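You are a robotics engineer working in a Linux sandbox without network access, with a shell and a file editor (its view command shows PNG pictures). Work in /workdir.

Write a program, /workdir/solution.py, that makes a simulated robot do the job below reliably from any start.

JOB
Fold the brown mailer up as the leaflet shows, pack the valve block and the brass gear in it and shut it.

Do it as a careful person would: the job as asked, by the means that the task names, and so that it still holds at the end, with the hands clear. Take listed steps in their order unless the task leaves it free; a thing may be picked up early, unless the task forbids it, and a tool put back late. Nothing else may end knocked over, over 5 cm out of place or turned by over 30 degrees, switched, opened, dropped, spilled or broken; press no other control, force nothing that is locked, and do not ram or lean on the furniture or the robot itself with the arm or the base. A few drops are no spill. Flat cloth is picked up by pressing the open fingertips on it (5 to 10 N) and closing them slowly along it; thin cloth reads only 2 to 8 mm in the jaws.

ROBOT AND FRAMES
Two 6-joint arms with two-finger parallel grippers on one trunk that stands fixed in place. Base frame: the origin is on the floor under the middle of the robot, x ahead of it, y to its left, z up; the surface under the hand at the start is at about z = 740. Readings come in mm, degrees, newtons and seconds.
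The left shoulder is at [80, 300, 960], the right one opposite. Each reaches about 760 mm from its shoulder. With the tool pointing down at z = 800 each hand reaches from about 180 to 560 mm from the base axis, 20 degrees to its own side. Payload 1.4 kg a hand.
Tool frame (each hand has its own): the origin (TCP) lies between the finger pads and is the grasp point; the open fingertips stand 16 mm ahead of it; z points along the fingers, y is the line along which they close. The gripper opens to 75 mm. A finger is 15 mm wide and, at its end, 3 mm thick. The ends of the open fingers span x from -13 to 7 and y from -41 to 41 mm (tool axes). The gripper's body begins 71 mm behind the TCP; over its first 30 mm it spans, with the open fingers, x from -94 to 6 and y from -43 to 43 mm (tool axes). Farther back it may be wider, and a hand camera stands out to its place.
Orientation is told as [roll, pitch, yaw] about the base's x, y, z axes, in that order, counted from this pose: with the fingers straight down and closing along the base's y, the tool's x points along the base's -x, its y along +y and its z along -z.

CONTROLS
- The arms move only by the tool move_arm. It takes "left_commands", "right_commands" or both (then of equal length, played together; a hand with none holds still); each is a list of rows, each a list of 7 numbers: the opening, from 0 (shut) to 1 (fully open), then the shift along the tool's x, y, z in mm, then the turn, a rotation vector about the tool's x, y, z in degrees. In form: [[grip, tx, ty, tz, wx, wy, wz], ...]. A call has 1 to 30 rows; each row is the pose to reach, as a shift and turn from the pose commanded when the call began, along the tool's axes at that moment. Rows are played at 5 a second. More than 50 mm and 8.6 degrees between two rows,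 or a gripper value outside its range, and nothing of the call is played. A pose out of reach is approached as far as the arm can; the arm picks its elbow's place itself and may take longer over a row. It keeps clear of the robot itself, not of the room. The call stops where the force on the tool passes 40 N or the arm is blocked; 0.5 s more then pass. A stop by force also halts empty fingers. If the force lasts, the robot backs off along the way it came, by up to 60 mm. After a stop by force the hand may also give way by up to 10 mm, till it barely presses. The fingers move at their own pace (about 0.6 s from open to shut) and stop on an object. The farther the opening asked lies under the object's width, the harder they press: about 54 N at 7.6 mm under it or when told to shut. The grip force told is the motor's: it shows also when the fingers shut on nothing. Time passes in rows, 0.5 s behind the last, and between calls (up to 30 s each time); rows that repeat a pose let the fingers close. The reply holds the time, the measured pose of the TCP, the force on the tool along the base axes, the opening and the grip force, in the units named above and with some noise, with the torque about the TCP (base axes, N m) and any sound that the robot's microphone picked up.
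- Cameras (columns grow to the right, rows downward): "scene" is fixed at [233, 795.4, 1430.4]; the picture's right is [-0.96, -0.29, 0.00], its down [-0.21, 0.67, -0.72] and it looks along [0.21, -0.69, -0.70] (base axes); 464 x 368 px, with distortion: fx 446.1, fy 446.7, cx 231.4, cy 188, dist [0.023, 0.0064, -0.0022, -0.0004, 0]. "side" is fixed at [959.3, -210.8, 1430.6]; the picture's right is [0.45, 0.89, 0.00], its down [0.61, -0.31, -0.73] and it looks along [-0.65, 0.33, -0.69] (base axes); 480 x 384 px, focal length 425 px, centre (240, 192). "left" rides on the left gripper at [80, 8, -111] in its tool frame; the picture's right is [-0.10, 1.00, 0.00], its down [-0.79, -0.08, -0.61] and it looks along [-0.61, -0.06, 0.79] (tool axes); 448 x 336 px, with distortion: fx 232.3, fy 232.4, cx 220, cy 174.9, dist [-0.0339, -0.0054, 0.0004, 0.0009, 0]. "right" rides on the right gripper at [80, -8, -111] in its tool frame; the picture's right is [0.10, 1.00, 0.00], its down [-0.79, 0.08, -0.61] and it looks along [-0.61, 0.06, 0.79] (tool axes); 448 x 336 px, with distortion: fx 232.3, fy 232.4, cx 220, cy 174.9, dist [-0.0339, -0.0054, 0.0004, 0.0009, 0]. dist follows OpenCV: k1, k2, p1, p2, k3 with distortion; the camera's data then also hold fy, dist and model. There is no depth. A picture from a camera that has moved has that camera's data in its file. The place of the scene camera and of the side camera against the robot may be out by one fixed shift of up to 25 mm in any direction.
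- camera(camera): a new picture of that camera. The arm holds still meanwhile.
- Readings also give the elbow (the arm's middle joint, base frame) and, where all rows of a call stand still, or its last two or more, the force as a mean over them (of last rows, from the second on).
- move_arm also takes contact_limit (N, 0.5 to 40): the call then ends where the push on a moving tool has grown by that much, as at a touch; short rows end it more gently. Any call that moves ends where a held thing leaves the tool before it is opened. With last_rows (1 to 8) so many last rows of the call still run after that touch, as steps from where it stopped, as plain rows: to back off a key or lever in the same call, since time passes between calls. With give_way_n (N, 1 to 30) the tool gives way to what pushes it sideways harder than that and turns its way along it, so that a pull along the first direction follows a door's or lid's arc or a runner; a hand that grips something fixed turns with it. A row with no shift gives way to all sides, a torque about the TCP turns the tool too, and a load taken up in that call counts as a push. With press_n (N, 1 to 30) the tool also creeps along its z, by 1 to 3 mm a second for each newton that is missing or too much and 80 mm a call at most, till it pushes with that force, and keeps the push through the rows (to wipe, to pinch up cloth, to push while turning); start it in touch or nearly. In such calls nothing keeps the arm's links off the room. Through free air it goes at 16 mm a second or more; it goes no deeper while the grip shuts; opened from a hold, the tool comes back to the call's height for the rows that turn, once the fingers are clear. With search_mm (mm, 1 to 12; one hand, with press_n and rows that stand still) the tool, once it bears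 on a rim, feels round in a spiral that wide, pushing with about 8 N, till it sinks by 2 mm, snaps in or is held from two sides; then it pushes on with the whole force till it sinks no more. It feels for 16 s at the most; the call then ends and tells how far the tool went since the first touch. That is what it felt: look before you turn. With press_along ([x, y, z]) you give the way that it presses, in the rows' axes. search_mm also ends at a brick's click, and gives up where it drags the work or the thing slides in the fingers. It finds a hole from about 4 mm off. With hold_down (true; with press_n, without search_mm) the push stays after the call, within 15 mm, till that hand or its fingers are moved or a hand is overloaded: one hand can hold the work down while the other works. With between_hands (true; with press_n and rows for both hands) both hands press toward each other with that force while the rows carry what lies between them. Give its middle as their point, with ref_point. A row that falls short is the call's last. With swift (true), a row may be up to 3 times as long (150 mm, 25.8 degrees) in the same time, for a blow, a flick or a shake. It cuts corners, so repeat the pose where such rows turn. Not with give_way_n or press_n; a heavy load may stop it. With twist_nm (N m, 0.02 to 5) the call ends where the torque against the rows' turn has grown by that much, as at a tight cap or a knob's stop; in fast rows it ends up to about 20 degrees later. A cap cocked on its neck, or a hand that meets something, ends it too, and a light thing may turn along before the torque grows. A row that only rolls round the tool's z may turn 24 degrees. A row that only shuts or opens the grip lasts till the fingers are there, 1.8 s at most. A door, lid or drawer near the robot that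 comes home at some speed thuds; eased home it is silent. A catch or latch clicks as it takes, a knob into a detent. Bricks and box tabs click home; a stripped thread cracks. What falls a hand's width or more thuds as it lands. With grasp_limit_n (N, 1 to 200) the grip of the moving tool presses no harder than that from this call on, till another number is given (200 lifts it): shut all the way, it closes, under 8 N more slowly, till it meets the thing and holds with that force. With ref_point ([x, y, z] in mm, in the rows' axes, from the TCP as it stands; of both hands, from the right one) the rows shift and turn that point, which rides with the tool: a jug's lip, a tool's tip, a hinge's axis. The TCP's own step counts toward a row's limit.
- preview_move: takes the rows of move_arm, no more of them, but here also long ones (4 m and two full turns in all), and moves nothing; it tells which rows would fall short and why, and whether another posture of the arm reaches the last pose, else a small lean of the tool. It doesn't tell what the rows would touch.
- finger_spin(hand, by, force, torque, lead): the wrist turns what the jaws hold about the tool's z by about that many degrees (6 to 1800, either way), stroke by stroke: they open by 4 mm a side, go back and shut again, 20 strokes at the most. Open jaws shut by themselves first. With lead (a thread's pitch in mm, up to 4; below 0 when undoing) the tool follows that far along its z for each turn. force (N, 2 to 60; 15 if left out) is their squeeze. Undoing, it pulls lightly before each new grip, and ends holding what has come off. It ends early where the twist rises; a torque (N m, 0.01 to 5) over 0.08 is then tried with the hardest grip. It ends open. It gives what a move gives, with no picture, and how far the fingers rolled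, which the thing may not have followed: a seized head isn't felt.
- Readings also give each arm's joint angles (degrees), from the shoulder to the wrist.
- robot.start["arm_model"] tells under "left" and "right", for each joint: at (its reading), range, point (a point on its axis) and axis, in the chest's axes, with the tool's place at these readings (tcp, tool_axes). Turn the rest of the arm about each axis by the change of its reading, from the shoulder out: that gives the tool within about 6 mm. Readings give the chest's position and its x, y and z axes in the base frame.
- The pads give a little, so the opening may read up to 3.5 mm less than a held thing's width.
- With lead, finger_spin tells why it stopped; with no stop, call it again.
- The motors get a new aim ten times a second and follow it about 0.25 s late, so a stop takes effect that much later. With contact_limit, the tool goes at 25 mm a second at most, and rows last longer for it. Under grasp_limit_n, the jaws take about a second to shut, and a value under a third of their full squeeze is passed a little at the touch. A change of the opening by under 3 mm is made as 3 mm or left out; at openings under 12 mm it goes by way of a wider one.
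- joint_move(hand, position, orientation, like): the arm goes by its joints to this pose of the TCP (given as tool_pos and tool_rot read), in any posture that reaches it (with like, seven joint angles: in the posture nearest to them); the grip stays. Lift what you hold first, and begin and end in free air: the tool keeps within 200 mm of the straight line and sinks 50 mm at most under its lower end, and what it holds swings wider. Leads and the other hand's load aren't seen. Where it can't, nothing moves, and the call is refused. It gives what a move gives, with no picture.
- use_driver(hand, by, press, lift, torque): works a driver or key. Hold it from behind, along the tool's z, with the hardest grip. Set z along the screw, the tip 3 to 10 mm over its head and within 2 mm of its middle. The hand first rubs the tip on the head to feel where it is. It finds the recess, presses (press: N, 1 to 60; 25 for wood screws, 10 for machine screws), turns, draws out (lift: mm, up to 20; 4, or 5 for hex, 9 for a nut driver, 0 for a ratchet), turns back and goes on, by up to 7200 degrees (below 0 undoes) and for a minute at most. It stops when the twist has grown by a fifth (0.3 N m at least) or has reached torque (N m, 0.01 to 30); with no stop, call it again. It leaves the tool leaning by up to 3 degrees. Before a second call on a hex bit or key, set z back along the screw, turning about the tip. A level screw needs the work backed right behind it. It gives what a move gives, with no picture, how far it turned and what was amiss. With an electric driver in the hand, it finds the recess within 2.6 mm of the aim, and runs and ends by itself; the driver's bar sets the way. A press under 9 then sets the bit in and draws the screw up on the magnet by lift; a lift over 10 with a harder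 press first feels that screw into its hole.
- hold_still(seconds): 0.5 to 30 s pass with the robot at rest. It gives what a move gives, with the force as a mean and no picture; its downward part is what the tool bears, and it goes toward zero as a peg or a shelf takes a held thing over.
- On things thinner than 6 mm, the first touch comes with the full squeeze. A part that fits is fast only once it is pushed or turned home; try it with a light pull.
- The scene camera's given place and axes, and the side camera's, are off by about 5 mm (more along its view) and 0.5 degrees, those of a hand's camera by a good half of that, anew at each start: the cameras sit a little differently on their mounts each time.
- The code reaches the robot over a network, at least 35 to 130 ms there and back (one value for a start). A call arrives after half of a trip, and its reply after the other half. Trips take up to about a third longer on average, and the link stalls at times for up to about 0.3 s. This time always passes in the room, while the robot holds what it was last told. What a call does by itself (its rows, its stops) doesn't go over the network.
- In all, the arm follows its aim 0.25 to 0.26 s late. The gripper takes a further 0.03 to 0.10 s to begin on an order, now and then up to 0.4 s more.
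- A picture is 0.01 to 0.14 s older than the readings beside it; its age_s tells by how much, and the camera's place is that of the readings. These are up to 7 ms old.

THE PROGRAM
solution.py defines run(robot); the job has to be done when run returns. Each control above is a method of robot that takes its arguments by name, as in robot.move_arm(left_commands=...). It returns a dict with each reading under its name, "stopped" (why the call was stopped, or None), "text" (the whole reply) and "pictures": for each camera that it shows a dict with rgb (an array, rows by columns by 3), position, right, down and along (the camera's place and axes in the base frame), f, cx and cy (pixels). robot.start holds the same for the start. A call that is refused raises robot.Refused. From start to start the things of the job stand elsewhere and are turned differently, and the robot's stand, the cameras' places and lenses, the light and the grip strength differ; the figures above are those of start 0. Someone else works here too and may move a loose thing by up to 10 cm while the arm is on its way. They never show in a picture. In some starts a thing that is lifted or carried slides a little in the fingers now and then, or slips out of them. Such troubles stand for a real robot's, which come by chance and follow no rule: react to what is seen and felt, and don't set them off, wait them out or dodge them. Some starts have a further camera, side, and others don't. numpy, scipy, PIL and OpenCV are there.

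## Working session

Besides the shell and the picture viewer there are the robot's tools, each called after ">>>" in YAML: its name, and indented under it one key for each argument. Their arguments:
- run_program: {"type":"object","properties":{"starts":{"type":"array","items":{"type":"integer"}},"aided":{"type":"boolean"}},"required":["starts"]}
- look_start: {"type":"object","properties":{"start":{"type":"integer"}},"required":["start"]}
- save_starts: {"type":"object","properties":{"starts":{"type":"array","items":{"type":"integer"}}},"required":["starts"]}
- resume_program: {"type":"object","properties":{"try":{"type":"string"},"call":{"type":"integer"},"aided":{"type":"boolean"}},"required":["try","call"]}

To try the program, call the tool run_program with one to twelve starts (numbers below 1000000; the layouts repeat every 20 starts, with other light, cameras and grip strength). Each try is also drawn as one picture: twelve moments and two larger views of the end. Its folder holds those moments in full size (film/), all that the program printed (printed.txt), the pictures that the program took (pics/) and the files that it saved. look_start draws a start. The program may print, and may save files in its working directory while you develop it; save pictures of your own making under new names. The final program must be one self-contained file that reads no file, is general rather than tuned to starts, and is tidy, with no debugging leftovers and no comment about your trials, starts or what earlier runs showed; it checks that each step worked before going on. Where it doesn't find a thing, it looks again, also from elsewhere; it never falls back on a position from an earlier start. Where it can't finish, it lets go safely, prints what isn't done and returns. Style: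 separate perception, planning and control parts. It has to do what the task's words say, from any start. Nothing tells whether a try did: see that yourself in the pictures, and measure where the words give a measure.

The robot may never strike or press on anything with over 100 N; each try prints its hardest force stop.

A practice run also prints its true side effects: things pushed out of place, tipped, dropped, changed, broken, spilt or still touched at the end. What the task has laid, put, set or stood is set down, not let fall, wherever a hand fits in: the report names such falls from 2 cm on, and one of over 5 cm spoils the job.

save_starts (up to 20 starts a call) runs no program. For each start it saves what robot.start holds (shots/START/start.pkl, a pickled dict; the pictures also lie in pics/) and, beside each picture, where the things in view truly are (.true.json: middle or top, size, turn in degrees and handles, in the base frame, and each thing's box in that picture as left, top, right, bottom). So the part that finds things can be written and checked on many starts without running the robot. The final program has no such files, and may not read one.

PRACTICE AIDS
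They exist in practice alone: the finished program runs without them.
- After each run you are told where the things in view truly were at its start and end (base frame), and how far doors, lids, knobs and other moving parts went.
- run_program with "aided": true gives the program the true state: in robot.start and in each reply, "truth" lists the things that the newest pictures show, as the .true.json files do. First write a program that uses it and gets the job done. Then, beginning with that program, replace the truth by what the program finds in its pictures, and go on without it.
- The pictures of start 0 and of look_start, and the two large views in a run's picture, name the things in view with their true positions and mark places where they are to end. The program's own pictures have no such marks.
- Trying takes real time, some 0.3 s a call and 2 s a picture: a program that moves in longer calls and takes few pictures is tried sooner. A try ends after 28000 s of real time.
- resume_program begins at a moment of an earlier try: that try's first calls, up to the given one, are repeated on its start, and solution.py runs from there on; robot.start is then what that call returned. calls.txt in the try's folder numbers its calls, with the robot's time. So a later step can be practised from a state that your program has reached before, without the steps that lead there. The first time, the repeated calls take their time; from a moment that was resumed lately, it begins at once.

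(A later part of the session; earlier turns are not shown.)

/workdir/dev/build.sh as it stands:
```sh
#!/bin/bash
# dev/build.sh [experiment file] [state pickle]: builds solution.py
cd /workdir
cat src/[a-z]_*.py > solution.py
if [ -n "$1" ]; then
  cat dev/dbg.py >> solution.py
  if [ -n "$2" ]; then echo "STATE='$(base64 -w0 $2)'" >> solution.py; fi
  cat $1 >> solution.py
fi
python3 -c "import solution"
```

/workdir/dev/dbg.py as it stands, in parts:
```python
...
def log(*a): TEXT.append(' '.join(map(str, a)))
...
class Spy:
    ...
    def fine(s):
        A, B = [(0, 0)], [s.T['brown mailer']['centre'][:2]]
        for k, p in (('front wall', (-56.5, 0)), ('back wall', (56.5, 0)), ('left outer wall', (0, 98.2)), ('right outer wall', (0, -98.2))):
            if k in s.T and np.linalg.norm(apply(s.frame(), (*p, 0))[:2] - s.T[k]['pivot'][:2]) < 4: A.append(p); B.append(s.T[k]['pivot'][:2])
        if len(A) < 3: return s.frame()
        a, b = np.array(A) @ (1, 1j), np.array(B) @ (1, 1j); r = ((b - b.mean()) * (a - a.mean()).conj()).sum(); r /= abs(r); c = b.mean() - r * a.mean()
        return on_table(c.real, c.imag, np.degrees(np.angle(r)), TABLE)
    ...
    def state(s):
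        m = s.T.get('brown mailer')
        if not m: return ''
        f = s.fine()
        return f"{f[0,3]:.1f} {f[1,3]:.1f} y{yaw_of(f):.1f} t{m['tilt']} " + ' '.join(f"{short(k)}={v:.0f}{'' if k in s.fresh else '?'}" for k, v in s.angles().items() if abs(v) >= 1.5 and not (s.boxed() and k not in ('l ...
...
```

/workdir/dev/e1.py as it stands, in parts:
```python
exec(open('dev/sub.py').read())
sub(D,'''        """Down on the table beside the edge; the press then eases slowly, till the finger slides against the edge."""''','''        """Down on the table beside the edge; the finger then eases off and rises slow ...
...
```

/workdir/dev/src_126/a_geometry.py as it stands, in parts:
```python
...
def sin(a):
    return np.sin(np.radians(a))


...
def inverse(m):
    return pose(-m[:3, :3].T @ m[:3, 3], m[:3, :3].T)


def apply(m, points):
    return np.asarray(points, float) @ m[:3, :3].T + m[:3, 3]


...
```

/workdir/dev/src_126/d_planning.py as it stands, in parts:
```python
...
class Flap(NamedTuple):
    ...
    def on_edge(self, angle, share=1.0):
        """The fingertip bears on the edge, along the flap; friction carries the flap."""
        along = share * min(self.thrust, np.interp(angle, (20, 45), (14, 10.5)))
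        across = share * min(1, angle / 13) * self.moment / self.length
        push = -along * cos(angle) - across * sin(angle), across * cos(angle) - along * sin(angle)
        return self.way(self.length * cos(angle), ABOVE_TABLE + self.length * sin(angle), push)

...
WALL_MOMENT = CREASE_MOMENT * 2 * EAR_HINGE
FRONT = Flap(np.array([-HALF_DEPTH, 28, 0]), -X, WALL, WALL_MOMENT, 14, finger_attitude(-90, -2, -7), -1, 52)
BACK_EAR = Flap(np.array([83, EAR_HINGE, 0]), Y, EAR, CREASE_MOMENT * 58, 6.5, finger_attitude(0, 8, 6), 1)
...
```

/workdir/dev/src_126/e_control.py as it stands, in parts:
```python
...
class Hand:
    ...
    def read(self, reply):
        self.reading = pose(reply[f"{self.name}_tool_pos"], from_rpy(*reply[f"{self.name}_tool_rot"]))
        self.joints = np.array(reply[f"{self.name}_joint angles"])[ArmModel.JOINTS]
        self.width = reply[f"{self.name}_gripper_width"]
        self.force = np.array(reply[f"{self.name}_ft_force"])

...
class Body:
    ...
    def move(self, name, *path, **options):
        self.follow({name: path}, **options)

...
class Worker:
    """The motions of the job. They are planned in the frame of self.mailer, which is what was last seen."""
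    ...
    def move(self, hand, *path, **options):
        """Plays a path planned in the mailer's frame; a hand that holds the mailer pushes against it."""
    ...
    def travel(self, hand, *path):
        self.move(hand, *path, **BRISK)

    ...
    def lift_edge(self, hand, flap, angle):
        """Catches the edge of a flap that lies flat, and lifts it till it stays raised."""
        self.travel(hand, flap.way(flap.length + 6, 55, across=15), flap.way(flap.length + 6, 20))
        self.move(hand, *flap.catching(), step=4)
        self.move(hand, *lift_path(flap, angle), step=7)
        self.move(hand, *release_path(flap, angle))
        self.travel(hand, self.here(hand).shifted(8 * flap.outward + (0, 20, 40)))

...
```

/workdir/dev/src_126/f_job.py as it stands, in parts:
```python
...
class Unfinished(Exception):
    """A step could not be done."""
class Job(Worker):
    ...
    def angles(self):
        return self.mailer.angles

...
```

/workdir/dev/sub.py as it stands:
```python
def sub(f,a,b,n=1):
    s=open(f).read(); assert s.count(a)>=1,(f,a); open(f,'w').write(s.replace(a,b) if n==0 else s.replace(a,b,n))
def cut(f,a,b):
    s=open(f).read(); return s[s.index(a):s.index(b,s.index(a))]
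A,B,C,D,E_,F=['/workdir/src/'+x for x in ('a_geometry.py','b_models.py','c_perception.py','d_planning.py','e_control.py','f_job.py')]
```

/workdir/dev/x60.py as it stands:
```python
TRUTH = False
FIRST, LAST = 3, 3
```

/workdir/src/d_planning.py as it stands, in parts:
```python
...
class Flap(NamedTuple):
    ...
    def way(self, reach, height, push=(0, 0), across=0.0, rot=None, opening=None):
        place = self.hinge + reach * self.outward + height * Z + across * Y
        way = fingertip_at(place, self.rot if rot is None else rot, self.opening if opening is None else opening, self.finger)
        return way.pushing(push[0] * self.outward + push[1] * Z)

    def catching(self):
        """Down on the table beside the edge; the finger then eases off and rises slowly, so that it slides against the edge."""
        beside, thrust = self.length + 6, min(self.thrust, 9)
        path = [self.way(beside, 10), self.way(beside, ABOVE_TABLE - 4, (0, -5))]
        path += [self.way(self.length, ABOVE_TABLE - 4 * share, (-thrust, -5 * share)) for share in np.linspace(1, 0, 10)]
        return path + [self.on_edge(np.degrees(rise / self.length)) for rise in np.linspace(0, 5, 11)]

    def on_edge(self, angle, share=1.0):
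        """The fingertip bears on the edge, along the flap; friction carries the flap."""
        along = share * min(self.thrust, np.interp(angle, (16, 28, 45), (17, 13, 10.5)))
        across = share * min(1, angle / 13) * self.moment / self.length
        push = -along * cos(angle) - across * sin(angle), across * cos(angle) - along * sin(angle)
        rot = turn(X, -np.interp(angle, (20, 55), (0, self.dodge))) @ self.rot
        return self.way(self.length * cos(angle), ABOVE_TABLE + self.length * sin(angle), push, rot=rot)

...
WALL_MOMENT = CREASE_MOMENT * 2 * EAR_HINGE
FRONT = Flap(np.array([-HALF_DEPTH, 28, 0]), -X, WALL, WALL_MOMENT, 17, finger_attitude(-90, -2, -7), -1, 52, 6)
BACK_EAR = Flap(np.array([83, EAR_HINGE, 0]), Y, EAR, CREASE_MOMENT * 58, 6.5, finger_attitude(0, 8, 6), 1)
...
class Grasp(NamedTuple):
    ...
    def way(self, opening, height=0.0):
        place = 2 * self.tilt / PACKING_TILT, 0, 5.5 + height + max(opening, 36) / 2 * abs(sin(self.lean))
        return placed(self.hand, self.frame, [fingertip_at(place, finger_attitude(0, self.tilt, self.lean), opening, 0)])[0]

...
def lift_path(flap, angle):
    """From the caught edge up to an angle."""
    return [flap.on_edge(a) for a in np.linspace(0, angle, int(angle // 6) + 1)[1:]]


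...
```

```bash
cd /workdir && cat runs/127_start88/log.txt | cut -c1-150; grep lift_edge runs/127_start88/trace.txt | cut -c1-200; dev/build.sh dev/x60.py runs/126_start80/s3.pkl
```

```text
=== 3 front wall call 167 t=290
  ~169 slide_blank:1545 F=4,5 w=0,0 x=359 y=0 yaw=0
#181 t=316 SEE0 359.0 0.0 y0.0 t0 B=40? lbe=28 | err [-1.5  0.6 -0.2] B:33/40 a=0.54 1s 
  ~182 hold:1485 F=3,1 w=0,0 B=34
  ~183 hold:1486 F=3,23 w=0,0 
  ~184 lift_edge:1558 F=3,23 w=52,0 
  ~185 lift_edge:1559 F=16,26 w=53,0 x=361 F=10
  ~186 lift_edge:1559 F=14,25 w=53,0 
  ~187 lift_edge:1560 F=2,25 w=52,0 F=1
  ~188 lift_edge:1561 F=5,23 w=52,0 
  ~189 lift_edge:1562 F=4,24 w=52,0 
  ~190 rest:1470 F=3,24 w=0,0 
  ~191 look_from:1811 F=4,23 w=0,0 
  ~193 look_from:1811 F=4,24 w=0,0 
  ~195 rest:1470 F=3,24 w=0,0 
  ~197 wait:2237 F=3,24 w=0,0 
#197 t=350 SEE1 360.6 0.8 y-0.9 t0 B=34 lbe=28 | err [-0.1  1.4  0.2]  a=0.55 1s 
  ~198 lift_edge:1558 F=3,24 w=52,0 
  ~199 lift_edge:1559 F=13,29 w=53,0 F=12
  ~200 lift_edge:1559 F=12,28 w=53,0 
  ~201 lift_edge:1560 F=4,28 w=52,0 F=73
  ~202 lift_edge:1561 F=4,23 w=52,0 F=34
  ~203 lift_edge:1562 F=3,24 w=52,0 
  ~204 rest:1470 F=3,23 w=0,0 
  ~205 look_from:1811 F=5,22 w=0,0 
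  ~207 look_from:1811 F=4,23 w=0,0 
  ~209 rest:1470 F=3,22 w=0,0 
  ~211 wait:2237 F=3,22 w=0,0 
#211 t=379 SEE2 361.2 1.0 y-1.1 t0 F=34 B=34 lbe=28 | err [-0.7  2.3  0. ] F:39/34 a=0.51 1s 
  ~212 push_front_wall:1586 F=1,24 w=75,0 
  ~213 push_front_wall:1587 F=6,24 w=24,0 F=132
  ~214 push_front_wall:1589 F=8,23 w=24,0 F=136
  ~215 push_front_wall:1589 F=9,23 w=24,0 lfe=-6 rfe=-6
  ~216 push_front_wall:1589 F=12,23 w=24,0 F=142 lfe=-14 rfe=-14
  ~217 push_front_wall:1589 F=14,23 w=24,0 F=145 lfe=-23 rfe=-23
  ~218 push_front_wall:1589 F=16,23 w=24,0 F=148 lfe=-30 rfe=-30
  ~219 push_front_wall:1589 F=15,24 w=24,0 F=152 lfe=-47 rfe=-47
  ~220 push_front_wall:1589 F=12,22 w=24,0 F=158 lfe=-69 rfe=-69
  ~221 push_front_wall:1592 F=4,23 w=43,0 F=89 lfe=-33 rfe=-33
  ~222 push_front_wall:1593 F=2,22 w=43,0 
  ~223 rest:1470 F=3,23 w=0,0 
  ~224 look_from:1811 F=4,21 w=0,0 
  ~226 look_from:1811 F=4,22 w=0,0 
  ~228 rest:1470 F=3,21 w=0,0 
  ~230 wait:2237 F=3,21 w=0,0 
#230 t=412 SEE3 361.2 1.2 y-1.1 t0 F=89 B=34 lfe=-33 lbe=28 rfe=-33 | err [-0.8  2.4 -0. ]  a=0.61 3s 
  ~231 let_go:1492 F=2,5 w=0,0 y=2
=== 4 END call 233 t=417
PRINT 360.8 1.8 y-1.1 t0 F=89? B=34? lfe=-33 lbe=28 rfe=-33
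184 lift_edge:1558 l at=-125,28,20 err=-0.0,-0.1,-0.2 ff=0,0,0 P=2,-3,-0 F=3 w=52 | r at=36,-0,5 err=-2.8,-2.5,-5.1 ff=0,0,-16 P=1,4,-23 F=23 w=0 >> 
185 lift_edge:1559 l at=-119,28,6 err=12.3,-0.5,3.4 ff=17,-0,1 P=16,-1,4 F=16 w=53 | r at=36,-0,5 err=-8.3,-2.7,-6.2 ff=-8,0,-16 P=-8,4,-24 F=26 w=0 >> x=361 F=10
186 lift_edge:1559 l at=-119,28,7 err=12.3,-0.3,4.0 ff=17,-0,1 P=14,1,4 F=14 w=53 | r at=36,-0,5 err=-8.3,-2.7,-6.2 ff=-8,0,-16 P=-8,5,-24 F=25 w=0 >> 
187 lift_edge:1560 l at=-92,28,53 err=41.4,-10.6,2.8 ff=11,-0,-5 P=0,1,2 F=2 w=52 | r at=36,-0,5 err=-8.7,-2.6,-6.1 ff=-8,0,-16 P=-9,5,-23 F=25 w=0 >> F=1
188 lift_edge:1561 l at=-124,28,31 err=2.7,3.4,-0.9 ff=0,0,0 P=-3,3,1 F=5 w=52 | r at=36,-0,5 err=-2.5,-2.2,-5.1 ff=0,0,-16 P=1,6,-23 F=23 w=0 >> 
189 lift_edge:1562 l at=-132,48,71 err=2.1,2.1,-0.7 ff=0,0,0 P=-2,3,0 F=4 w=52 | r at=36,-0,5 err=-2.5,-2.2,-5.1 ff=0,0,-16 P=1,6,-24 F=24 w=0 >> 
198 lift_edge:1558 l at=-125,28,20 err=-0.6,0.9,-0.0 ff=0,0,0 P=1,-3,-1 F=3 w=52 | r at=33,-1,5 err=-2.9,-2.5,-5.5 ff=0,0,-16 P=-1,5,-24 F=24 w=0 >> 
199 lift_edge:1559 l at=-119,28,6 err=9.3,-0.5,4.4 ff=17,0,1 P=12,5,2 F=13 w=53 | r at=33,-1,5 err=-8.5,-2.7,-6.5 ff=-8,-0,-16 P=-10,5,-26 F=29 w=0 >> F=12
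200 lift_edge:1559 l at=-119,28,7 err=9.2,-0.7,4.0 ff=17,0,1 P=12,3,3 F=12 w=53 | r at=33,-1,5 err=-8.4,-2.7,-6.5 ff=-8,-0,-16 P=-10,6,-26 F=28 w=0 >> 
201 lift_edge:1560 l at=-92,28,53 err=21.9,-0.2,0.3 ff=11,0,-5 P=3,0,2 F=4 w=52 | r at=33,-1,5 err=-8.6,-2.6,-6.4 ff=-8,-0,-16 P=-10,5,-25 F=28 w=0 >> F=73
202 lift_edge:1561 l at=-124,28,31 err=1.0,4.2,0.1 ff=0,0,0 P=-3,3,2 F=4 w=52 | r at=33,-1,5 err=-2.4,-1.9,-4.9 ff=0,0,-16 P=-1,5,-23 F=23 w=0 >> F=34
203 lift_edge:1562 l at=-132,48,71 err=1.5,0.5,-0.9 ff=0,0,0 P=-1,3,0 F=3 w=52 | r at=33,-1,5 err=-2.4,-1.9,-4.9 ff=0,0,-16 P=-2,6,-24 F=24 w=0 >> 
```

>>> resume_program:
  try: "126_start80"
  call: 122
  aided: true

```text
start 80: the program ran to its end; ended at 442 s after 109 calls; force stops 0; side effects: none; picture: runs/128_start80/film.png
truly, at the start (base frame, mm): brown mailer middle [344.0, 93.0, 741.0], turned -69.0 degrees; valve block middle [412.0, 461.0, 748.0], turned -143.0 degrees; brown mailer inside top [348.0, 95.0, 743.0], turned -69.0 degrees; brass gear middle [374.0, -187.0, 748.0], turned -106.0 degrees; brown mailer left wall top middle [285.0, 247.0, 741.0], turned to 0.0 degrees (shut 90.0, open 0.0); brown mailer left inner wall middle [273.0, 279.0, 741.0], turned to 0.0 degrees (shut 90.0, open 0.0); brown mailer left outer wall middle [297.0, 215.0, 741.0], turned to -0.0 degrees (shut 90.0, open 0.0); brown mailer left back ear middle [382.0, 236.0, 741.0], turned to 0.0 degrees (shut 90.0, open 0.0); brown mailer right front ear middle [306.0, -50.0, 741.0], turned to -0.0 degrees (shut 90.0, open 0.0); brown mailer left front ear middle [220.0, 174.0, 741.0], turned to -0.0 degrees (shut 90.0, open 0.0); brown mailer front wall middle [262.0, 62.0, 741.0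], turned to 0.0 degrees (shut 90.0, open 0.0); brown mailer right outer wall middle [391.0, -28.0, 741.0], turned to -0.0 degrees (shut 90.0, open 0.0); brown mailer right wall top middle [403.0, -61.0, 741.0], turned to 0.0 degrees (shut 90.0, open 0.0); brown mailer left lid wing middle [468.0, 259.0, 741.0], turned to 0.0 degrees (shut 90.0, open 0.0); brown mailer right inner wall middle [416.0, -93.0, 741.0], turned to 0.0 degrees (shut 90.0, open 0.0); brown mailer back wall middle [426.0, 125.0, 741.0], turned to -0.0 degrees (shut 90.0, open 0.0)
truly, at the end (base frame, mm): brown mailer middle [372.0, 2.0, 742.0], turned -93.0 degrees; valve block middle [412.0, 461.0, 748.0], turned -143.0 degrees; brown mailer inside top [376.0, 2.0, 743.0], turned -93.0 degrees; brass gear middle [424.0, -394.0, 748.0], turned -135.0 degrees; brown mailer right inner wall middle [362.0, -197.0, 742.0], turned to 0.3 degrees (shut 90.0, open 0.0); brown mailer left inner wall middle [381.0, 201.0, 742.0], turned to 0.5 degrees (shut 90.0, open 0.0); brown mailer left front ear middle [306.0, 122.0, 771.0], turned to -32.9 degrees (shut 90.0, open 0.0); brown mailer right wall top middle [364.0, -162.0, 742.0], turned to 0.4 degrees (shut 90.0, open 0.0); brown mailer left wall top middle [379.0, 167.0, 742.0], turned to 0.5 degrees (shut 90.0, open 0.0); brown mailer right front ear middle [295.0, -110.0, 771.0], turned to -32.9 degrees (shut 90.0, open 0.0); brown mailer right outer wall middle [365.0, -128.0, 742.0], turned to 0.0 degrees (shut 90.0, open 0.0); brown mailer left outer wall middle [378.0, 132.0, 742.0], turned to 0.0 degrees (shut 90.0, open 0.0); brown mailer left back ear middle [450.0, 115.0, 770.0], turned to 29.3 degrees (shut 90.0, open 0.0); brown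 mailer right back ear middle [446.0, -121.0, 760.0], turned to 0.1 degrees (shut 90.0, open 0.0); brown mailer right lid wing middle [516.0, -115.0, 815.0], turned to 0.0 degrees (shut 90.0, open 0.0); brown mailer left lid wing middle [526.0, 105.0, 815.0], turned to 0.0 degrees (shut 90.0, open 0.0)
truly, parts that move: brown mailer left wall top turns from 90 (shut) to 0 (open) degrees: 0 at the start, 0 to 0.7 on the way, 0.5 at the end; brown mailer left inner wall turns from 90 (shut) to 0 (open) degrees: 0 at the start, 0 to 0.6 on the way, 0.5 at the end; brown mailer left outer wall turns from 90 (shut) to 0 (open) degrees: -0 at the start, -0 to 0.3 on the way, 0 at the end; brown mailer left back ear turns from 90 (shut) to 0 (open) degrees: 0 at the start, 0 to 57.1 on the way, 29.3 at the end; brown mailer right front ear turns from 90 (shut) to 0 (open) degrees: -0 at the start, -68.7 to 0.1 on the way, -32.9 at the end; brown mailer left front ear turns from 90 (shut) to 0 (open) degrees: -0 at the start, -68.7 to -0 on the way, -32.9 at the end; brown mailer front wall turns from 90 (shut) to 0 (open) degrees: 0 at the start, 0 to 158.5 on the way, 88.6 at the end; brown mailer right outer wall turns from 90 (shut) to 0 (open) degrees: -0 at the start, -0 to 0.8 on the way, 0 at the end
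371.6 2.2 y-2.6 t0 F=89? B=38? lfe=-33 lbe=29 rfe=-33
```

```bash
cd /workdir && grep -v '~' runs/128_start80/log.txt | cut -c1-150; grep "lift_edge:15\(59\|60\)" runs/128_start80/trace.txt | cut -c1-200; grep -n "def hand_parts" -A16 src/b_models.py; grep -n "^TIP" src/*.py
```

```text
=== 3 front wall call 122 t=227
#135 t=251 SEE0 366.3 -1.7 y0.3 t0 B=40? lbe=30 | err [ 0.  -0.3 -0. ]  a=0.59 1s 
#151 t=285 SEE1 367.6 -0.6 y-0.8 t0 B=38 lbe=30 | err [0.2 0.5 0.4]  a=0.67 1s 
#165 t=315 SEE2 369.2 0.4 y-1.3 t0 B=38 lbe=29 | err [0.3 0.4 0.1]  a=0.65 1s 
#179 t=344 SEE3 370.2 1.0 y-1.8 t0 B=38 lbe=29 | err [0.3 0.8 0.3]  a=0.64 1s 
#193 t=373 SEE4 370.4 1.6 y-2.2 t0 F=5 B=38 lbe=29 | err [-0.4  0.5  0.1]  a=0.61 1s 
#207 t=402 SEE5 371.6 2.0 y-2.7 t0 F=37 B=38 lbe=29 | err [-0.8  0.4  0. ]  a=0.62 1s 
#226 t=436 SEE6 371.6 2.2 y-2.6 t0 F=89 B=38 lfe=-33 lbe=29 rfe=-33 | err [-0.8  0.8 -0.1]  a=0.68 4s 
=== 4 END call 229 t=441
PRINT 371.6 2.2 y-2.6 t0 F=89? B=38? lfe=-33 lbe=29 rfe=-33
139 lift_edge:1559 l at=-119,28,6 err=10.1,2.1,3.9 ff=17,0,1 P=16,-2,5 F=16 w=53 | r at=36,0,5 err=-9.6,-4.1,-6.5 ff=-8,-0,-16 P=-8,6,-26 F=27 w=0 >> F=9
140 lift_edge:1559 l at=-119,28,7 err=10.4,2.1,4.4 ff=17,0,1 P=15,1,4 F=15 w=53 | r at=36,0,5 err=-9.5,-4.1,-6.5 ff=-8,0,-16 P=-8,7,-27 F=28 w=0 >> 
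141 lift_edge:1560 l at=-92,28,53 err=41.4,-8.3,2.5 ff=11,0,-5 P=-0,0,2 F=2 w=52 | r at=36,0,5 err=-9.9,-3.7,-6.3 ff=-8,0,-16 P=-9,6,-26 F=28 w=0 >> F=0
153 lift_edge:1559 l at=-119,28,6 err=10.4,2.2,3.2 ff=17,-0,1 P=15,-0,5 F=15 w=53 | r at=35,-2,5 err=-10.0,-3.5,-7.0 ff=-8,0,-16 P=-7,7,-27 F=27 w=0 >> x=370 y=0 F=8
154 lift_edge:1559 l at=-119,28,7 err=10.5,2.3,3.6 ff=17,-0,1 P=15,-1,4 F=15 w=53 | r at=35,-2,5 err=-10.0,-3.5,-7.0 ff=-8,0,-16 P=-9,7,-27 F=29 w=0 >> 
155 lift_edge:1560 l at=-92,28,53 err=41.6,-10.4,3.3 ff=11,-0,-5 P=0,1,2 F=3 w=52 | r at=35,-2,5 err=-10.7,-3.4,-7.0 ff=-8,0,-16 P=-8,7,-26 F=28 w=0 >> F=0
167 lift_edge:1559 l at=-119,28,6 err=9.3,2.1,3.7 ff=17,-0,1 P=15,0,5 F=15 w=53 | r at=33,-2,5 err=-10.1,-3.2,-6.8 ff=-8,0,-16 P=-9,6,-27 F=28 w=0 >> yaw=-2 F=9
168 lift_edge:1559 l at=-119,28,7 err=9.4,2.1,3.5 ff=17,-0,1 P=15,-1,4 F=14 w=53 | r at=33,-2,5 err=-10.1,-3.2,-6.8 ff=-8,0,-16 P=-9,6,-26 F=28 w=0 >> 
169 lift_edge:1560 l at=-92,28,53 err=41.5,-9.9,3.1 ff=11,-0,-5 P=1,1,3 F=3 w=52 | r at=33,-2,5 err=-10.7,-3.1,-6.8 ff=-8,0,-16 P=-9,6,-26 F=28 w=0 >> F=0
181 lift_edge:1559 l at=-119,28,6 err=8.9,1.6,4.1 ff=17,0,1 P=16,1,3 F=16 w=54 | r at=32,-3,5 err=-9.9,-2.9,-6.6 ff=-8,-0,-16 P=-10,4,-28 F=29 w=0 >> F=9
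182 lift_edge:1559 l at=-119,28,7 err=9.0,1.7,4.2 ff=17,0,1 P=15,1,3 F=16 w=54 | r at=32,-3,5 err=-9.8,-2.9,-6.6 ff=-8,-0,-16 P=-10,5,-27 F=29 w=0 >> 
183 lift_edge:1560 l at=-92,28,53 err=41.8,-10.0,3.5 ff=11,0,-5 P=0,1,3 F=2 w=52 | r at=32,-3,5 err=-10.3,-2.9,-6.6 ff=-8,-0,-16 P=-9,4,-27 F=28 w=0 >> F=5
195 lift_edge:1559 l at=-119,28,6 err=11.3,1.7,5.0 ff=17,0,1 P=15,-0,4 F=15 w=53 | r at=33,-3,5 err=-10.0,-2.4,-6.7 ff=-8,-0,-16 P=-9,6,-27 F=29 w=0 >> x=372 F=15
196 lift_edge:1559 l at=-119,28,7 err=11.7,1.6,5.0 ff=17,0,1 P=16,0,2 F=16 w=53 | r at=33,-3,5 err=-9.9,-2.4,-6.7 ff=-8,-0,-16 P=-8,5,-27 F=28 w=0 >> 
197 lift_edge:1560 l at=-92,28,53 err=27.0,-0.7,1.8 ff=11,0,-5 P=1,0,4 F=4 w=52 | r at=33,-3,5 err=-10.1,-2.5,-6.6 ff=-8,-0,-16 P=-8,6,-26 F=28 w=0 >> F=77
218:def hand_parts(width):
219-    """Convex pieces of a hand in its tool frame."""
220-    parts = []
221-    for s in (1, -1):
222-        sections = [_cuboid((back, 6), (s * width / 2, s * (width / 2 + thick)), (z,)) for z, back, thick in FINGER]
223-        parts += [np.vstack(pair) for pair in zip(sections, sections[1:])]
224-    return parts + [_cuboid((-90, 6), (-30, 30), (-71, -61)), _cuboid((-94, 6), (-45, 45), (-101, -71)),
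225-                    _cuboid((-73, -13), (-30, 30), (-200, -101))]
226-
227-
src/b_models.py:212:TIP = np.array([0.5, 0.0, 16.0])
```

```bash
cd /workdir && python3 - <<'EOF'
exec(open('dev/sub.py').read())
sub(D,'''np.interp(angle, (16, 28, 45), (17, 13, 10.5)))''','''np.interp(angle, (20, 45), (14, 10.5)))''')
sub(D,'''WALL_MOMENT, 17, finger''','''WALL_MOMENT, 14, finger''')
sub(E_,'''        self.move(hand, *flap.catching(), step=4)
        self.move(hand, *lift_path(flap, angle), step=7)
''','''        path = flap.catching() + lift_path(flap, angle)
        self.move(hand, *path[:6], step=4)
        self.move(hand, *path[6:], step=7)
''')
EOF
dev/build.sh dev/x60.py runs/126_start80/s3.pkl
```

```text
(no output)
```

>>> resume_program:
  try: "126_start80"
  call: 122
  aided: true

```text
start 80: the program ran to its end; ended at 354 s after 65 calls; force stops 0; side effects: none; picture: runs/129_start80/film.png
truly, at the start (base frame, mm): brown mailer middle [344.0, 93.0, 741.0], turned -69.0 degrees; valve block middle [412.0, 461.0, 748.0], turned -143.0 degrees; brown mailer inside top [348.0, 95.0, 743.0], turned -69.0 degrees; brass gear middle [374.0, -187.0, 748.0], turned -106.0 degrees; brown mailer left wall top middle [285.0, 247.0, 741.0], turned to 0.0 degrees (shut 90.0, open 0.0); brown mailer left inner wall middle [273.0, 279.0, 741.0], turned to 0.0 degrees (shut 90.0, open 0.0); brown mailer left outer wall middle [297.0, 215.0, 741.0], turned to -0.0 degrees (shut 90.0, open 0.0); brown mailer left back ear middle [382.0, 236.0, 741.0], turned to 0.0 degrees (shut 90.0, open 0.0); brown mailer right front ear middle [306.0, -50.0, 741.0], turned to -0.0 degrees (shut 90.0, open 0.0); brown mailer left front ear middle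 [220.0, 174.0, 741.0], turned to -0.0 degrees (shut 90.0, open 0.0); brown mailer front wall middle [262.0, 62.0, 741.0], turned to 0.0 degrees (shut 90.0, open 0.0); brown mailer right outer wall middle [391.0, -28.0, 741.0], turned to -0.0 degrees (shut 90.0, open 0.0); brown mailer right wall top middle [403.0, -61.0, 741.0], turned to 0.0 degrees (shut 90.0, open 0.0); brown mailer left lid wing middle [468.0, 259.0, 741.0], turned to 0.0 degrees (shut 90.0, open 0.0); brown mailer right inner wall middle [416.0, -93.0, 741.0], turned to 0.0 degrees (shut 90.0, open 0.0); brown mailer back wall middle [426.0, 125.0, 741.0], turned to -0.0 degrees (shut 90.0, open 0.0)
truly, at the end (base frame, mm): brown mailer middle [365.0, 1.0, 742.0], turned -90.0 degrees; valve block middle [412.0, 461.0, 748.0], turned -143.0 degrees; brown mailer inside top [369.0, 1.0, 743.0], turned -90.0 degrees; brass gear middle [424.0, -394.0, 748.0], turned -135.0 degrees; brown mailer left inner wall middle [365.0, 200.0, 742.0], turned to 0.5 degrees (shut 90.0, open 0.0); brown mailer right inner wall middle [366.0, -198.0, 742.0], turned to 0.2 degrees (shut 90.0, open 0.0); brown mailer left wall top middle [365.0, 166.0, 742.0], turned to 0.7 degrees (shut 90.0, open 0.0); brown mailer right wall top middle [365.0, -164.0, 742.0], turned to 0.3 degrees (shut 90.0, open 0.0); brown mailer left front ear middle [294.0, 116.0, 771.0], turned to -33.5 degrees (shut 90.0, open 0.0); brown mailer right front ear middle [295.0, -115.0, 771.0], turned to -33.5 degrees (shut 90.0, open 0.0); brown mailer left outer wall middle [365.0, 131.0, 742.0], turned to 0.0 degrees (shut 90.0, open 0.0); brown mailer right outer wall middle [365.0, -129.0, 742.0], turned to 0.0 degrees (shut 90.0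, open 0.0); brown mailer left back ear middle [438.0, 117.0, 770.0], turned to 29.5 degrees (shut 90.0, open 0.0); brown mailer right back ear middle [446.0, -119.0, 760.0], turned to 0.1 degrees (shut 90.0, open 0.0); brown mailer left lid wing middle [515.0, 111.0, 814.0], turned to 0.0 degrees (shut 90.0, open 0.0); brown mailer right lid wing middle [515.0, -109.0, 814.0], turned to 0.0 degrees (shut 90.0, open 0.0)
truly, parts that move: brown mailer left wall top turns from 90 (shut) to 0 (open) degrees: 0 at the start, 0 to 0.7 on the way, 0.7 at the end; brown mailer left inner wall turns from 90 (shut) to 0 (open) degrees: 0 at the start, 0 to 0.6 on the way, 0.5 at the end; brown mailer left outer wall turns from 90 (shut) to 0 (open) degrees: -0 at the start, -0 to 0.3 on the way, 0 at the end; brown mailer left back ear turns from 90 (shut) to 0 (open) degrees: 0 at the start, 0 to 29.6 on the way, 29.5 at the end; brown mailer right front ear turns from 90 (shut) to 0 (open) degrees: -0 at the start, -69.2 to 0.1 on the way, -33.5 at the end; brown mailer left front ear turns from 90 (shut) to 0 (open) degrees: -0 at the start, -69.2 to -0 on the way, -33.5 at the end; brown mailer front wall turns from 90 (shut) to 0 (open) degrees: 0 at the start, 0 to 158.6 on the way, 88.9 at the end; brown mailer right outer wall turns from 90 (shut) to 0 (open) degrees: -0 at the start, -0 to 0.8 on the way, 0 at the end
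365.2 0.8 y0.0 t0 F=89? B=38? lfe=-34 lbe=30 rfe=-34
```

```bash
cd /workdir && grep -v '~' runs/129_start80/log.txt | cut -c1-150; grep "lift_edge:156[01]" runs/129_start80/trace.txt | cut -c1-200
```

```text
=== 3 front wall call 122 t=227
#135 t=251 SEE0 366.3 -1.3 y0.3 t0 B=40? lbe=30 | err [-0.  -0.1  0.1]  a=0.61 1s 
#150 t=285 SEE1 365.6 -0.8 y0.2 t0 F=3 B=38 lbe=30 | err [0.6 1.4 0.3]  a=0.63 1s 
#163 t=314 SEE2 365.6 -0.4 y0.3 t0 F=36 B=38 lbe=30 | err [0.1 1.2 0.1] L:-6/0 a=0.61 1s 
#182 t=348 SEE3 365.6 0.0 y0.2 t0 F=89 B=38 lfe=-34 lbe=30 rfe=-34 | err [-1.   0.8 -0.2] L:-9/0 a=0.70 4s 
=== 4 END call 185 t=353
PRINT 365.2 0.8 y0.0 t0 F=89? B=38? lfe=-34 lbe=30 rfe=-34
139 lift_edge:1560 l at=-119,28,-1 err=5.2,1.0,0.2 ff=9,0,-3 P=11,-3,-1 F=12 w=53 | r at=36,0,5 err=-8.6,-3.9,-6.4 ff=-8,-0,-16 P=-8,5,-26 F=27 w=0 >> 
140 lift_edge:1561 l at=-92,28,53 err=39.9,-7.3,2.3 ff=11,0,-5 P=-0,1,2 F=2 w=52 | r at=36,0,5 err=-9.6,-3.7,-6.8 ff=-8,-0,-16 P=-10,4,-26 F=28 w=0 >> F=3
152 lift_edge:1560 l at=-119,28,-1 err=5.0,1.7,0.6 ff=9,0,-3 P=8,2,-1 F=9 w=52 | r at=36,-2,5 err=-9.5,-3.3,-6.5 ff=-8,-0,-16 P=-8,7,-26 F=28 w=0 >> 
153 lift_edge:1561 l at=-92,28,53 err=24.7,-0.4,-0.2 ff=11,0,-5 P=3,0,2 F=4 w=52 | r at=36,-2,5 err=-9.9,-2.9,-6.1 ff=-8,-0,-16 P=-8,7,-26 F=28 w=0 >> F=76
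```

```bash
cd /workdir && cat > dev/x61.py <<'EOF'
TRUTH = False
FIRST, LAST = 3, 3
def lift_edge(self, hand, flap, angle):
    self.travel(hand, flap.way(flap.length + 6, 55, across=15), flap.way(flap.length + 6, 20))
    path = flap.catching()
    self.move(hand, *path[:6], step=4)
    self.move(hand, *path[6:], step=7)
    for a in (6, 7.5, 9, 10.5, 12, 13.5, 15, 17, 20, 24):
        self.move(hand, flap.on_edge(a), step=7)
    raise Unfinished('probe')
Worker.lift_edge = lift_edge
EOF
sed -n 30,110p dev/dbg.py
```

```text
def print(*a): builtins.print(' '.join(map(str, a))[:700 if 'Trace' in str(a) or 'Error' in str(a) else 90]); log('PRINT', *a)
def site(k=1):
    st = [f'{f.name}:{f.lineno}' for f in traceback.extract_stack() if f.name not in ('move', 'travel', '<module>', 'call', 'diff', '_play', '_traced', 'follow', 'run', 'site', 'post', 'carry', '<listcomp>', '<genexpr>', '<lambda>')]
    return '>'.join(st[-k:])
class Spy:
    seen = None; body = None
    def diff(s, name, r):
        f = s.fine(); now = dict(x=f[0, 3], y=f[1, 3], yaw=yaw_of(f), tilt=s.T['brown mailer']['tilt'], **{short(k): v for k, v in s.angles().items()})
        for k in ('valve block', 'brass gear', 'leaflet'):
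            if k in s.T: now.update({short(k) + a: v for a, v in zip('xyz', s.T[k].get('centre', ()))})
        if s.seen is None: s.seen = now
        ch = {k: v for k, v in now.items() if abs(v - s.seen.get(k, 0)) > (1.5 if k in ('x', 'y', 'yaw') else 2.5)}
        F = [np.linalg.norm(r[f'{h}_ft_force']) for h in HANDS]
        if ch or max(F) > 15:
            log(f'  ~{s.n} {site()} F={F[0]:.0f},{F[1]:.0f} w={r["left_gripper_width"]:.0f},{r["right_gripper_width"]:.0f}', ' '.join(f'{k}={v:.0f}' for k, v in ch.items())); s.seen = {**s.seen, **ch}
    def __init__(s, robot, n=0):
        s.r = robot; s.start = robot.start; s.Refused = robot.Refused; s.n = n; s.T = {}; s.fresh = set(); s.last = dict(robot.start); s.take(robot.start)
    def take(s, r):
        s.last.update(r)
        for t in r.get('truth', []): s.T[t['name'].replace('brown mailer ', '')] = t
        if 'truth' in r: s.fresh = {AB.get(t['name'].replace('brown mailer ', '')) for t in r['truth']}
    def __getattr__(s, name):
        def call(**kw):
            r = getattr(s.r, name)(**kw); s.n += 1; s.take(r)
            extra = {k: v for k, v in r.items() if not k.startswith(('left_', 'right_', 'chest', 'truth', 'pict', 'text', 'time', 'stopped', 'taken', 'stops so far', 'left joints', 'right joints'))}
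            if extra or r.get('stopped'): log(f'  #{s.n} EXTRA {site(2)}', str(extra)[:200], r.get('stopped'))
            if 'brown mailer' in s.T and 'left_ft_force' in r: s.diff(name, r)
            return r
        return call
    def frame(s):
        m = s.T['brown mailer']; return on_table(*m['centre'][:2], m['yaw'] + 90, TABLE)
    def fine(s):
        A, B = [(0, 0)], [s.T['brown mailer']['centre'][:2]]
        for k, p in (('front wall', (-56.5, 0)), ('back wall', (56.5, 0)), ('left outer wall', (0, 98.2)), ('right outer wall', (0, -98.2))):
            if k in s.T and np.linalg.norm(apply(s.frame(), (*p, 0))[:2] - s.T[k]['pivot'][:2]) < 4: A.append(p); B.append(s.T[k]['pivot'][:2])
        if len(A) < 3: return s.frame()
        a, b = np.array(A) @ (1, 1j), np.array(B) @ (1, 1j); r = ((b - b.mean()) * (a - a.mean()).conj()).sum(); r /= abs(r); c = b.mean() - r * a.mean()
        return on_table(c.real, c.imag, np.degrees(np.angle(r)), TABLE)
    def boxed(s): return s.angles().get('right inner', 0) > 80 and s.angles().get('right outer', 0) > 85
    def angles(s): return {v: s.T[k]['now'] for k, v in AB.items() if k in s.T}
    def state(s):
        m = s.T.get('brown mailer')
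        if not m: return ''
        f = s.fine()
        return f"{f[0,3]:.1f} {f[1,3]:.1f} y{yaw_of(f):.1f} t{m['tilt']} " + ' '.join(f"{short(k)}={v:.0f}{'' if k in s.fresh else '?'}" for k, v in s.angles().items() if abs(v) >= 1.5 and not (s.boxed() and k not in ('lid', 'tuck') and 87 < v < 92.5))
def sh(job, h, tag=''):
    body, frame = job.body, job.mailer.frame; H = body[h]; tip = H.aim.point; I = inverse(frame); r = lambda v: ' '.join(f'{x:.1f}' for x in v)
    log(f"#{body.robot.n} {tag} {h[0]} tip={r(apply(I @ H.pose, tip))} err={r(apply(I @ H.pose, tip) - apply(I @ H.aim.pose, tip))} P={r(H.push(tip) @ frame[:3, :3])} |F|={np.linalg.norm(H.force):.0f} w={H.width:.0f}/{H.squeeze:.0f} | {body.robot.state()}")
def _module():
    m = types.ModuleType('sol'); m.__dict__.update(globals()); sys.modules['sol'] = m
    for v in list(globals().values()):
        if isinstance(v, (type, types.FunctionType)) and v.__module__ == __name__: v.__module__ = 'sol'
def save(name, job):
    _module(); spy, views = job.body.robot, job.views; job.body.robot, job.views = None, []
    pickle.dump(dict(job=job, n=spy.n, T=spy.T, time=spy.last['time']), open(f'{name}.pkl', 'wb')); job.body.robot, job.views = spy, views
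def restore(robot):
    class U(pickle.Unpickler):
        def find_class(s, m, n): return globals()[n] if m == 'sol' else super().find_class(m, n)
    d = U(io.BytesIO(base64.b64decode(STATE))).load(); spy = Spy(robot, d['n']); spy.T = {**d['T'], **spy.T}; job = d['job']; job.body.robot = spy
    for H in job.body.hands.values(): H.read(robot.start)
    if not hasattr(job, 'sights'): job.sights = {i.name: Sight(1, i, job.items[i.name]) for i in ITEMS if i.name in job.items}
    if isinstance(job.brought, set): job.brought = dict.fromkeys(job.brought, 'right')
    known = [v for v in globals().values() if isinstance(v, Hold)]
    job.holds = {h: (next((k for k in known if np.allclose(k.way.pose, by.way.pose)), by) if isinstance(by, Hold) else by, w) for h, (by, w) in job.holds.items()}
    return job
_png = lambda a: cv2.imencode('.png', a)[1]
_init = View.__init__
def _view_init(view, picture, *a):
    _init(view, picture, *a); view.picture = {k: v for k, v in picture.items() if k != 'rgb'}
View.__init__ = _view_init
def packed(job, view):
    return dict(hand=view.hand, joints=view.joints, pose=view.pose, hidden=_png(view.hidden), picture={**view.picture, 'rgb': _png(view.rgb)}, colour=job.body[view.hand].card_colour)
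def truth(job):
    spy = job.body.robot; spy.camera(camera='scene'); job.body.wait()
    return Mailer(spy.fine(), spy.angles())
_recognise = Job.recognise
_fit, FITS = Tracker.fit, []
def _kept_fit(tracker, *a): FITS.append(a); return _fit(tracker, *a)
Tracker.fit = _kept_fit
def _logged(job, widely):
    t = time.process_time(); seen, agreement = _recognise(job, widely); t = time.process_time() - t
```

```bash
cd /workdir && cat > dev/x61.py <<'EOF'
TRUTH = False
FIRST, LAST = 3, 3
def note(self, hand, tag):
    spy, H = self.body.robot, self.body[hand]; F = spy.angles()['front']; I = inverse(spy.fine())
    tip = apply(I @ H.pose, H.aim.point)
    log(f'NOTE {tag} F={F:.1f} corner_z={62.7*sin(F):.1f} tip={np.round(tip,1)} rel={tip[2]-62.7*sin(F):.1f} force={np.round(H.force,1)} | {spy.state()[:24]}')
def lift_edge(self, hand, flap, angle):
    self.travel(hand, flap.way(flap.length + 6, 55, across=15), flap.way(flap.length + 6, 20))
    path = flap.catching()
    self.move(hand, *path[:6], step=4); note(self, hand, 'down')
    self.move(hand, *path[6:12], step=7); note(self, hand, 'eased')
    self.move(hand, *path[12:], step=7); note(self, hand, 'risen')
    for a in (6, 7.5, 9, 10.5, 12, 13.5, 15, 17, 20):
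        self.move(hand, flap.on_edge(a), step=7); note(self, hand, a)
    raise Unfinished('probe')
Worker.lift_edge = lift_edge
EOF
dev/build.sh dev/x61.py runs/126_start80/s3.pkl
```

```text
(no output)
```

>>> resume_program:
  try: "126_start80"
  call: 122
  aided: true

```text
start 80: the program ran to its end; ended at 292 s after 41 calls; force stops 0; side effects: none; picture: runs/130_start80/film.png
truly, at the start (base frame, mm): brown mailer middle [344.0, 93.0, 741.0], turned -69.0 degrees; valve block middle [412.0, 461.0, 748.0], turned -143.0 degrees; brown mailer inside top [348.0, 95.0, 743.0], turned -69.0 degrees; brass gear middle [374.0, -187.0, 748.0], turned -106.0 degrees; brown mailer left wall top middle [285.0, 247.0, 741.0], turned to 0.0 degrees (shut 90.0, open 0.0); brown mailer left inner wall middle [273.0, 279.0, 741.0], turned to 0.0 degrees (shut 90.0, open 0.0); brown mailer left outer wall middle [297.0, 215.0, 741.0], turned to -0.0 degrees (shut 90.0, open 0.0); brown mailer left back ear middle [382.0, 236.0, 741.0], turned to 0.0 degrees (shut 90.0, open 0.0); brown mailer right front ear middle [306.0, -50.0, 741.0], turned to -0.0 degrees (shut 90.0, open 0.0); brown mailer left front ear middle [220.0, 174.0, 741.0], turned to -0.0 degrees (shut 90.0, open 0.0); brown mailer front wall middle [262.0, 62.0, 741.0], turned to 0.0 degrees (shut 90.0, open 0.0); brown mailer right outer wall middle [391.0, -28.0, 741.0], turned to -0.0 degrees (shut 90.0, open 0.0); brown mailer right wall top middle [403.0, -61.0, 741.0], turned to 0.0 degrees (shut 90.0, open 0.0); brown mailer left lid wing middle [468.0, 259.0, 741.0], turned to 0.0 degrees (shut 90.0, open 0.0); brown mailer right inner wall middle [416.0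, -93.0, 741.0], turned to 0.0 degrees (shut 90.0, open 0.0); brown mailer back wall middle [426.0, 125.0, 741.0], turned to -0.0 degrees (shut 90.0, open 0.0)
truly, at the end (base frame, mm): brown mailer middle [365.0, 0.0, 741.0], turned -90.0 degrees; valve block middle [412.0, 461.0, 748.0], turned -143.0 degrees; brown mailer inside top [369.0, 0.0, 743.0], turned -90.0 degrees; brass gear middle [424.0, -394.0, 748.0], turned -135.0 degrees; brown mailer left inner wall middle [365.0, 199.0, 743.0], turned to 0.5 degrees (shut 90.0, open 0.0); brown mailer right inner wall middle [365.0, -199.0, 743.0], turned to 0.3 degrees (shut 90.0, open 0.0); brown mailer left wall top middle [365.0, 165.0, 742.0], turned to 0.6 degrees (shut 90.0, open 0.0); brown mailer right wall top middle [365.0, -165.0, 742.0], turned to 0.4 degrees (shut 90.0, open 0.0); brown mailer left outer wall middle [365.0, 130.0, 742.0], turned to 0.2 degrees (shut 90.0, open 0.0); brown mailer left front ear middle [279.0, 120.0, 742.0], turned to 0.0 degrees (shut 90.0, open 0.0); brown mailer right outer wall middle [365.0, -130.0, 742.0], turned to 0.6 degrees (shut 90.0, open 0.0); brown mailer right front ear middle [279.0, -120.0, 742.0], turned to 0.1 degrees (shut 90.0, open 0.0); brown mailer left back ear middle [438.0, 116.0, 770.0], turned to 29.5 degrees (shut 90.0, open 0.0); brown mailer right back ear middle [446.0, -120.0, 760.0], turned to 0.1 degrees (shut 90.0, open 0.0); brown mailer left lid wing middle [515.0, 110.0, 815.0], turned to 0.0 degrees (shut 90.0, open 0.0); brown mailer right lid wing middle [515.0, -110.0, 815.0], turned to 0.0 degrees (shut 90.0, open 0.0)
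truly, parts that move: brown mailer left wall top turns from 90 (shut) to 0 (open) degrees: 0 at the start, 0 to 0.6 on the way, 0.6 at the end; brown mailer left inner wall turns from 90 (shut) to 0 (open) degrees: 0 at the start, 0 to 0.5 on the way, 0.5 at the end; brown mailer left outer wall turns from 90 (shut) to 0 (open) degrees: -0 at the start, -0 to 0.2 on the way, 0.2 at the end; brown mailer left back ear turns from 90 (shut) to 0 (open) degrees: 0 at the start, 0 to 29.6 on the way, 29.5 at the end; brown mailer right front ear turns from 90 (shut) to 0 (open) degrees: -0 at the start, -0 to 0.1 on the way, 0.1 at the end; brown mailer left front ear turns from 90 (shut) to 0 (open) degrees: -0 at the start, -0 to -0 on the way, 0 at the end; brown mailer front wall turns from 90 (shut) to 0 (open) degrees: 0 at the start, 0 to 17.1 on the way, 1.2 at the end; brown mailer right outer wall turns from 90 (shut) to 0 (open) degrees: -0 at the start, -0 to 0.8 on the way, 0.6 at the end
STOPPED 3 probe
365.2 -0.2 y0.0 t0 B=38? lbe=30
```

```bash
cd /workdir && grep NOTE runs/130_start80/log.txt | cut -c1-170
```

```text
NOTE down F=0.0 corner_z=0.0 tip=[-114.1   28.3   -0.6] rel=-0.6 force=[-11.7   4.1   2.1] | 366.2 -1.2 y-0.0 t0 B=38
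NOTE eased F=2.0 corner_z=2.2 tip=[-113.9   27.8    2.6] rel=0.4 force=[-8.  -1.1 -3.3] | 366.2 -1.2 y-0.0 t0 F=2 
NOTE risen F=10.0 corner_z=10.9 tip=[-111.3   27.9   11.4] rel=0.5 force=[-9.2 -3.8 -3.4] | 366.2 -1.0 y0.0 t0 F=10 
NOTE 6 F=10.8 corner_z=11.7 tip=[-111.2   27.9   12.5] rel=0.7 force=[-13.1  -0.9  -4.4] | 366.2 -1.0 y0.0 t0 F=11 
NOTE 7.5 F=12.4 corner_z=13.5 tip=[-110.7   27.8   14.1] rel=0.6 force=[-13.6   0.6  -5.3] | 366.2 -1.0 y0.0 t0 F=12 
NOTE 9 F=13.7 corner_z=14.8 tip=[-110.7   27.7   15.6] rel=0.7 force=[-11.    0.   -4.3] | 366.2 -1.0 y0.0 t0 F=14 
NOTE 10.5 F=15.5 corner_z=16.8 tip=[-110.1   28.    17.3] rel=0.6 force=[-12.7   0.7  -3.8] | 366.2 -1.0 y0.0 t0 F=16 
NOTE 12 F=17.1 corner_z=18.4 tip=[-109.4   27.7   19.5] rel=1.1 force=[-14.6  -0.6  -1.3] | 366.2 -1.0 y0.0 t0 F=17 
NOTE 13.5 F=1.2 corner_z=1.3 tip=[-63.5  18.2  28.2] rel=26.9 force=[ 0.1 -1.4 -1.4] | 366.2 -1.0 y0.0 t0 B=38 
NOTE 15 F=1.2 corner_z=1.3 tip=[-61.9  17.4  30.2] rel=28.9 force=[ 0.  -0.4 -2.6] | 366.2 -1.0 y0.0 t0 B=38 
NOTE 17 F=1.2 corner_z=1.3 tip=[-60.7  16.4  31.5] rel=30.2 force=[-0.2 -0.6 -1.8] | 365.8 -1.0 y0.0 t0 B=38 
NOTE 20 F=1.2 corner_z=1.3 tip=[-58.7  14.7  33.7] rel=32.4 force=[ 0.6 -1.7 -2.5] | 365.8 -1.0 y0.0 t0 B=38 
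```

```bash
cd /workdir && sed -i 's/for a in (6, 7.5, 9, 10.5, 12, 13.5, 15, 17, 20)/for a in (7, 9, 10.5, 12, 13.5, 15, 17, 20, 25)/' dev/x61.py && cp dev/x61.py dev/x62.py && echo 'FRONT = FRONT._replace(rot=finger_attitude(-90, -2, -14))' >> dev/x62.py && dev/build.sh dev/x62.py runs/126_start80/s3.pkl
```

```text
(no output)
```

>>> resume_program:
  try: "126_start80"
  call: 122
  aided: true

```text
start 80: the program ran to its end; ended at 291 s after 41 calls; force stops 0; side effects: none; picture: runs/131_start80/film.png
truly, at the start (base frame, mm): brown mailer middle [344.0, 93.0, 741.0], turned -69.0 degrees; valve block middle [412.0, 461.0, 748.0], turned -143.0 degrees; brown mailer inside top [348.0, 95.0, 743.0], turned -69.0 degrees; brass gear middle [374.0, -187.0, 748.0], turned -106.0 degrees; brown mailer left wall top middle [285.0, 247.0, 741.0], turned to 0.0 degrees (shut 90.0, open 0.0); brown mailer left inner wall middle [273.0, 279.0, 741.0], turned to 0.0 degrees (shut 90.0, open 0.0); brown mailer left outer wall middle [297.0, 215.0, 741.0], turned to -0.0 degrees (shut 90.0, open 0.0); brown mailer left back ear middle [382.0, 236.0, 741.0], turned to 0.0 degrees (shut 90.0, open 0.0); brown mailer right front ear middle [306.0, -50.0, 741.0], turned to -0.0 degrees (shut 90.0, open 0.0); brown mailer left front ear middle [220.0, 174.0, 741.0], turned to -0.0 degrees (shut 90.0, open 0.0); brown mailer front wall middle [262.0, 62.0, 741.0], turned to 0.0 degrees (shut 90.0, open 0.0); brown mailer right outer wall middle [391.0, -28.0, 741.0], turned to -0.0 degrees (shut 90.0, open 0.0); brown mailer right wall top middle [403.0, -61.0, 741.0], turned to 0.0 degrees (shut 90.0, open 0.0); brown mailer left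 lid wing middle [468.0, 259.0, 741.0], turned to 0.0 degrees (shut 90.0, open 0.0); brown mailer right inner wall middle [416.0, -93.0, 741.0], turned to 0.0 degrees (shut 90.0, open 0.0); brown mailer back wall middle [426.0, 125.0, 741.0], turned to -0.0 degrees (shut 90.0, open 0.0)
truly, at the end (base frame, mm): brown mailer middle [365.0, 0.0, 741.0], turned -90.0 degrees; valve block middle [412.0, 461.0, 748.0], turned -143.0 degrees; brown mailer inside top [369.0, 0.0, 743.0], turned -90.0 degrees; brass gear middle [424.0, -394.0, 748.0], turned -135.0 degrees; brown mailer left inner wall middle [364.0, 199.0, 743.0], turned to 0.6 degrees (shut 90.0, open 0.0); brown mailer right inner wall middle [366.0, -199.0, 743.0], turned to 0.2 degrees (shut 90.0, open 0.0); brown mailer left wall top middle [364.0, 165.0, 742.0], turned to 0.7 degrees (shut 90.0, open 0.0); brown mailer right wall top middle [365.0, -165.0, 742.0], turned to 0.3 degrees (shut 90.0, open 0.0); brown mailer left outer wall middle [364.0, 130.0, 742.0], turned to 0.3 degrees (shut 90.0, open 0.0); brown mailer left front ear middle [278.0, 120.0, 742.0], turned to 0.0 degrees (shut 90.0, open 0.0); brown mailer right outer wall middle [365.0, -130.0, 742.0], turned to 0.6 degrees (shut 90.0, open 0.0); brown mailer right front ear middle [279.0, -120.0, 742.0], turned to 0.1 degrees (shut 90.0, open 0.0); brown mailer left back ear middle [437.0, 117.0, 770.0], turned to 29.5 degrees (shut 90.0, open 0.0); brown mailer right back ear middle [446.0, -120.0, 760.0], turned to 0.1 degrees (shut 90.0, open 0.0); brown mailer left lid wing middle [514.0, 111.0, 814.0], turned to 0.0 degrees (shut 90.0, open 0.0); brown mailer right lid wing middle [515.0, -110.0, 814.0], turned to 0.0 degrees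 (shut 90.0, open 0.0)
truly, parts that move: brown mailer left wall top turns from 90 (shut) to 0 (open) degrees: 0 at the start, 0 to 0.7 on the way, 0.7 at the end; brown mailer left inner wall turns from 90 (shut) to 0 (open) degrees: 0 at the start, 0 to 0.6 on the way, 0.6 at the end; brown mailer left outer wall turns from 90 (shut) to 0 (open) degrees: -0 at the start, -0 to 0.3 on the way, 0.3 at the end; brown mailer left back ear turns from 90 (shut) to 0 (open) degrees: 0 at the start, 0 to 29.6 on the way, 29.5 at the end; brown mailer right front ear turns from 90 (shut) to 0 (open) degrees: -0 at the start, -0 to 0.1 on the way, 0.1 at the end; brown mailer left front ear turns from 90 (shut) to 0 (open) degrees: -0 at the start, -0 to -0 on the way, 0 at the end; brown mailer front wall turns from 90 (shut) to 0 (open) degrees: 0 at the start, 0 to 11.2 on the way, 0.1 at the end; brown mailer right outer wall turns from 90 (shut) to 0 (open) degrees: -0 at the start, -0 to 0.8 on the way, 0.6 at the end
STOPPED 3 probe
364.6 0.0 y0.2 t0 B=38? lbe=30
```

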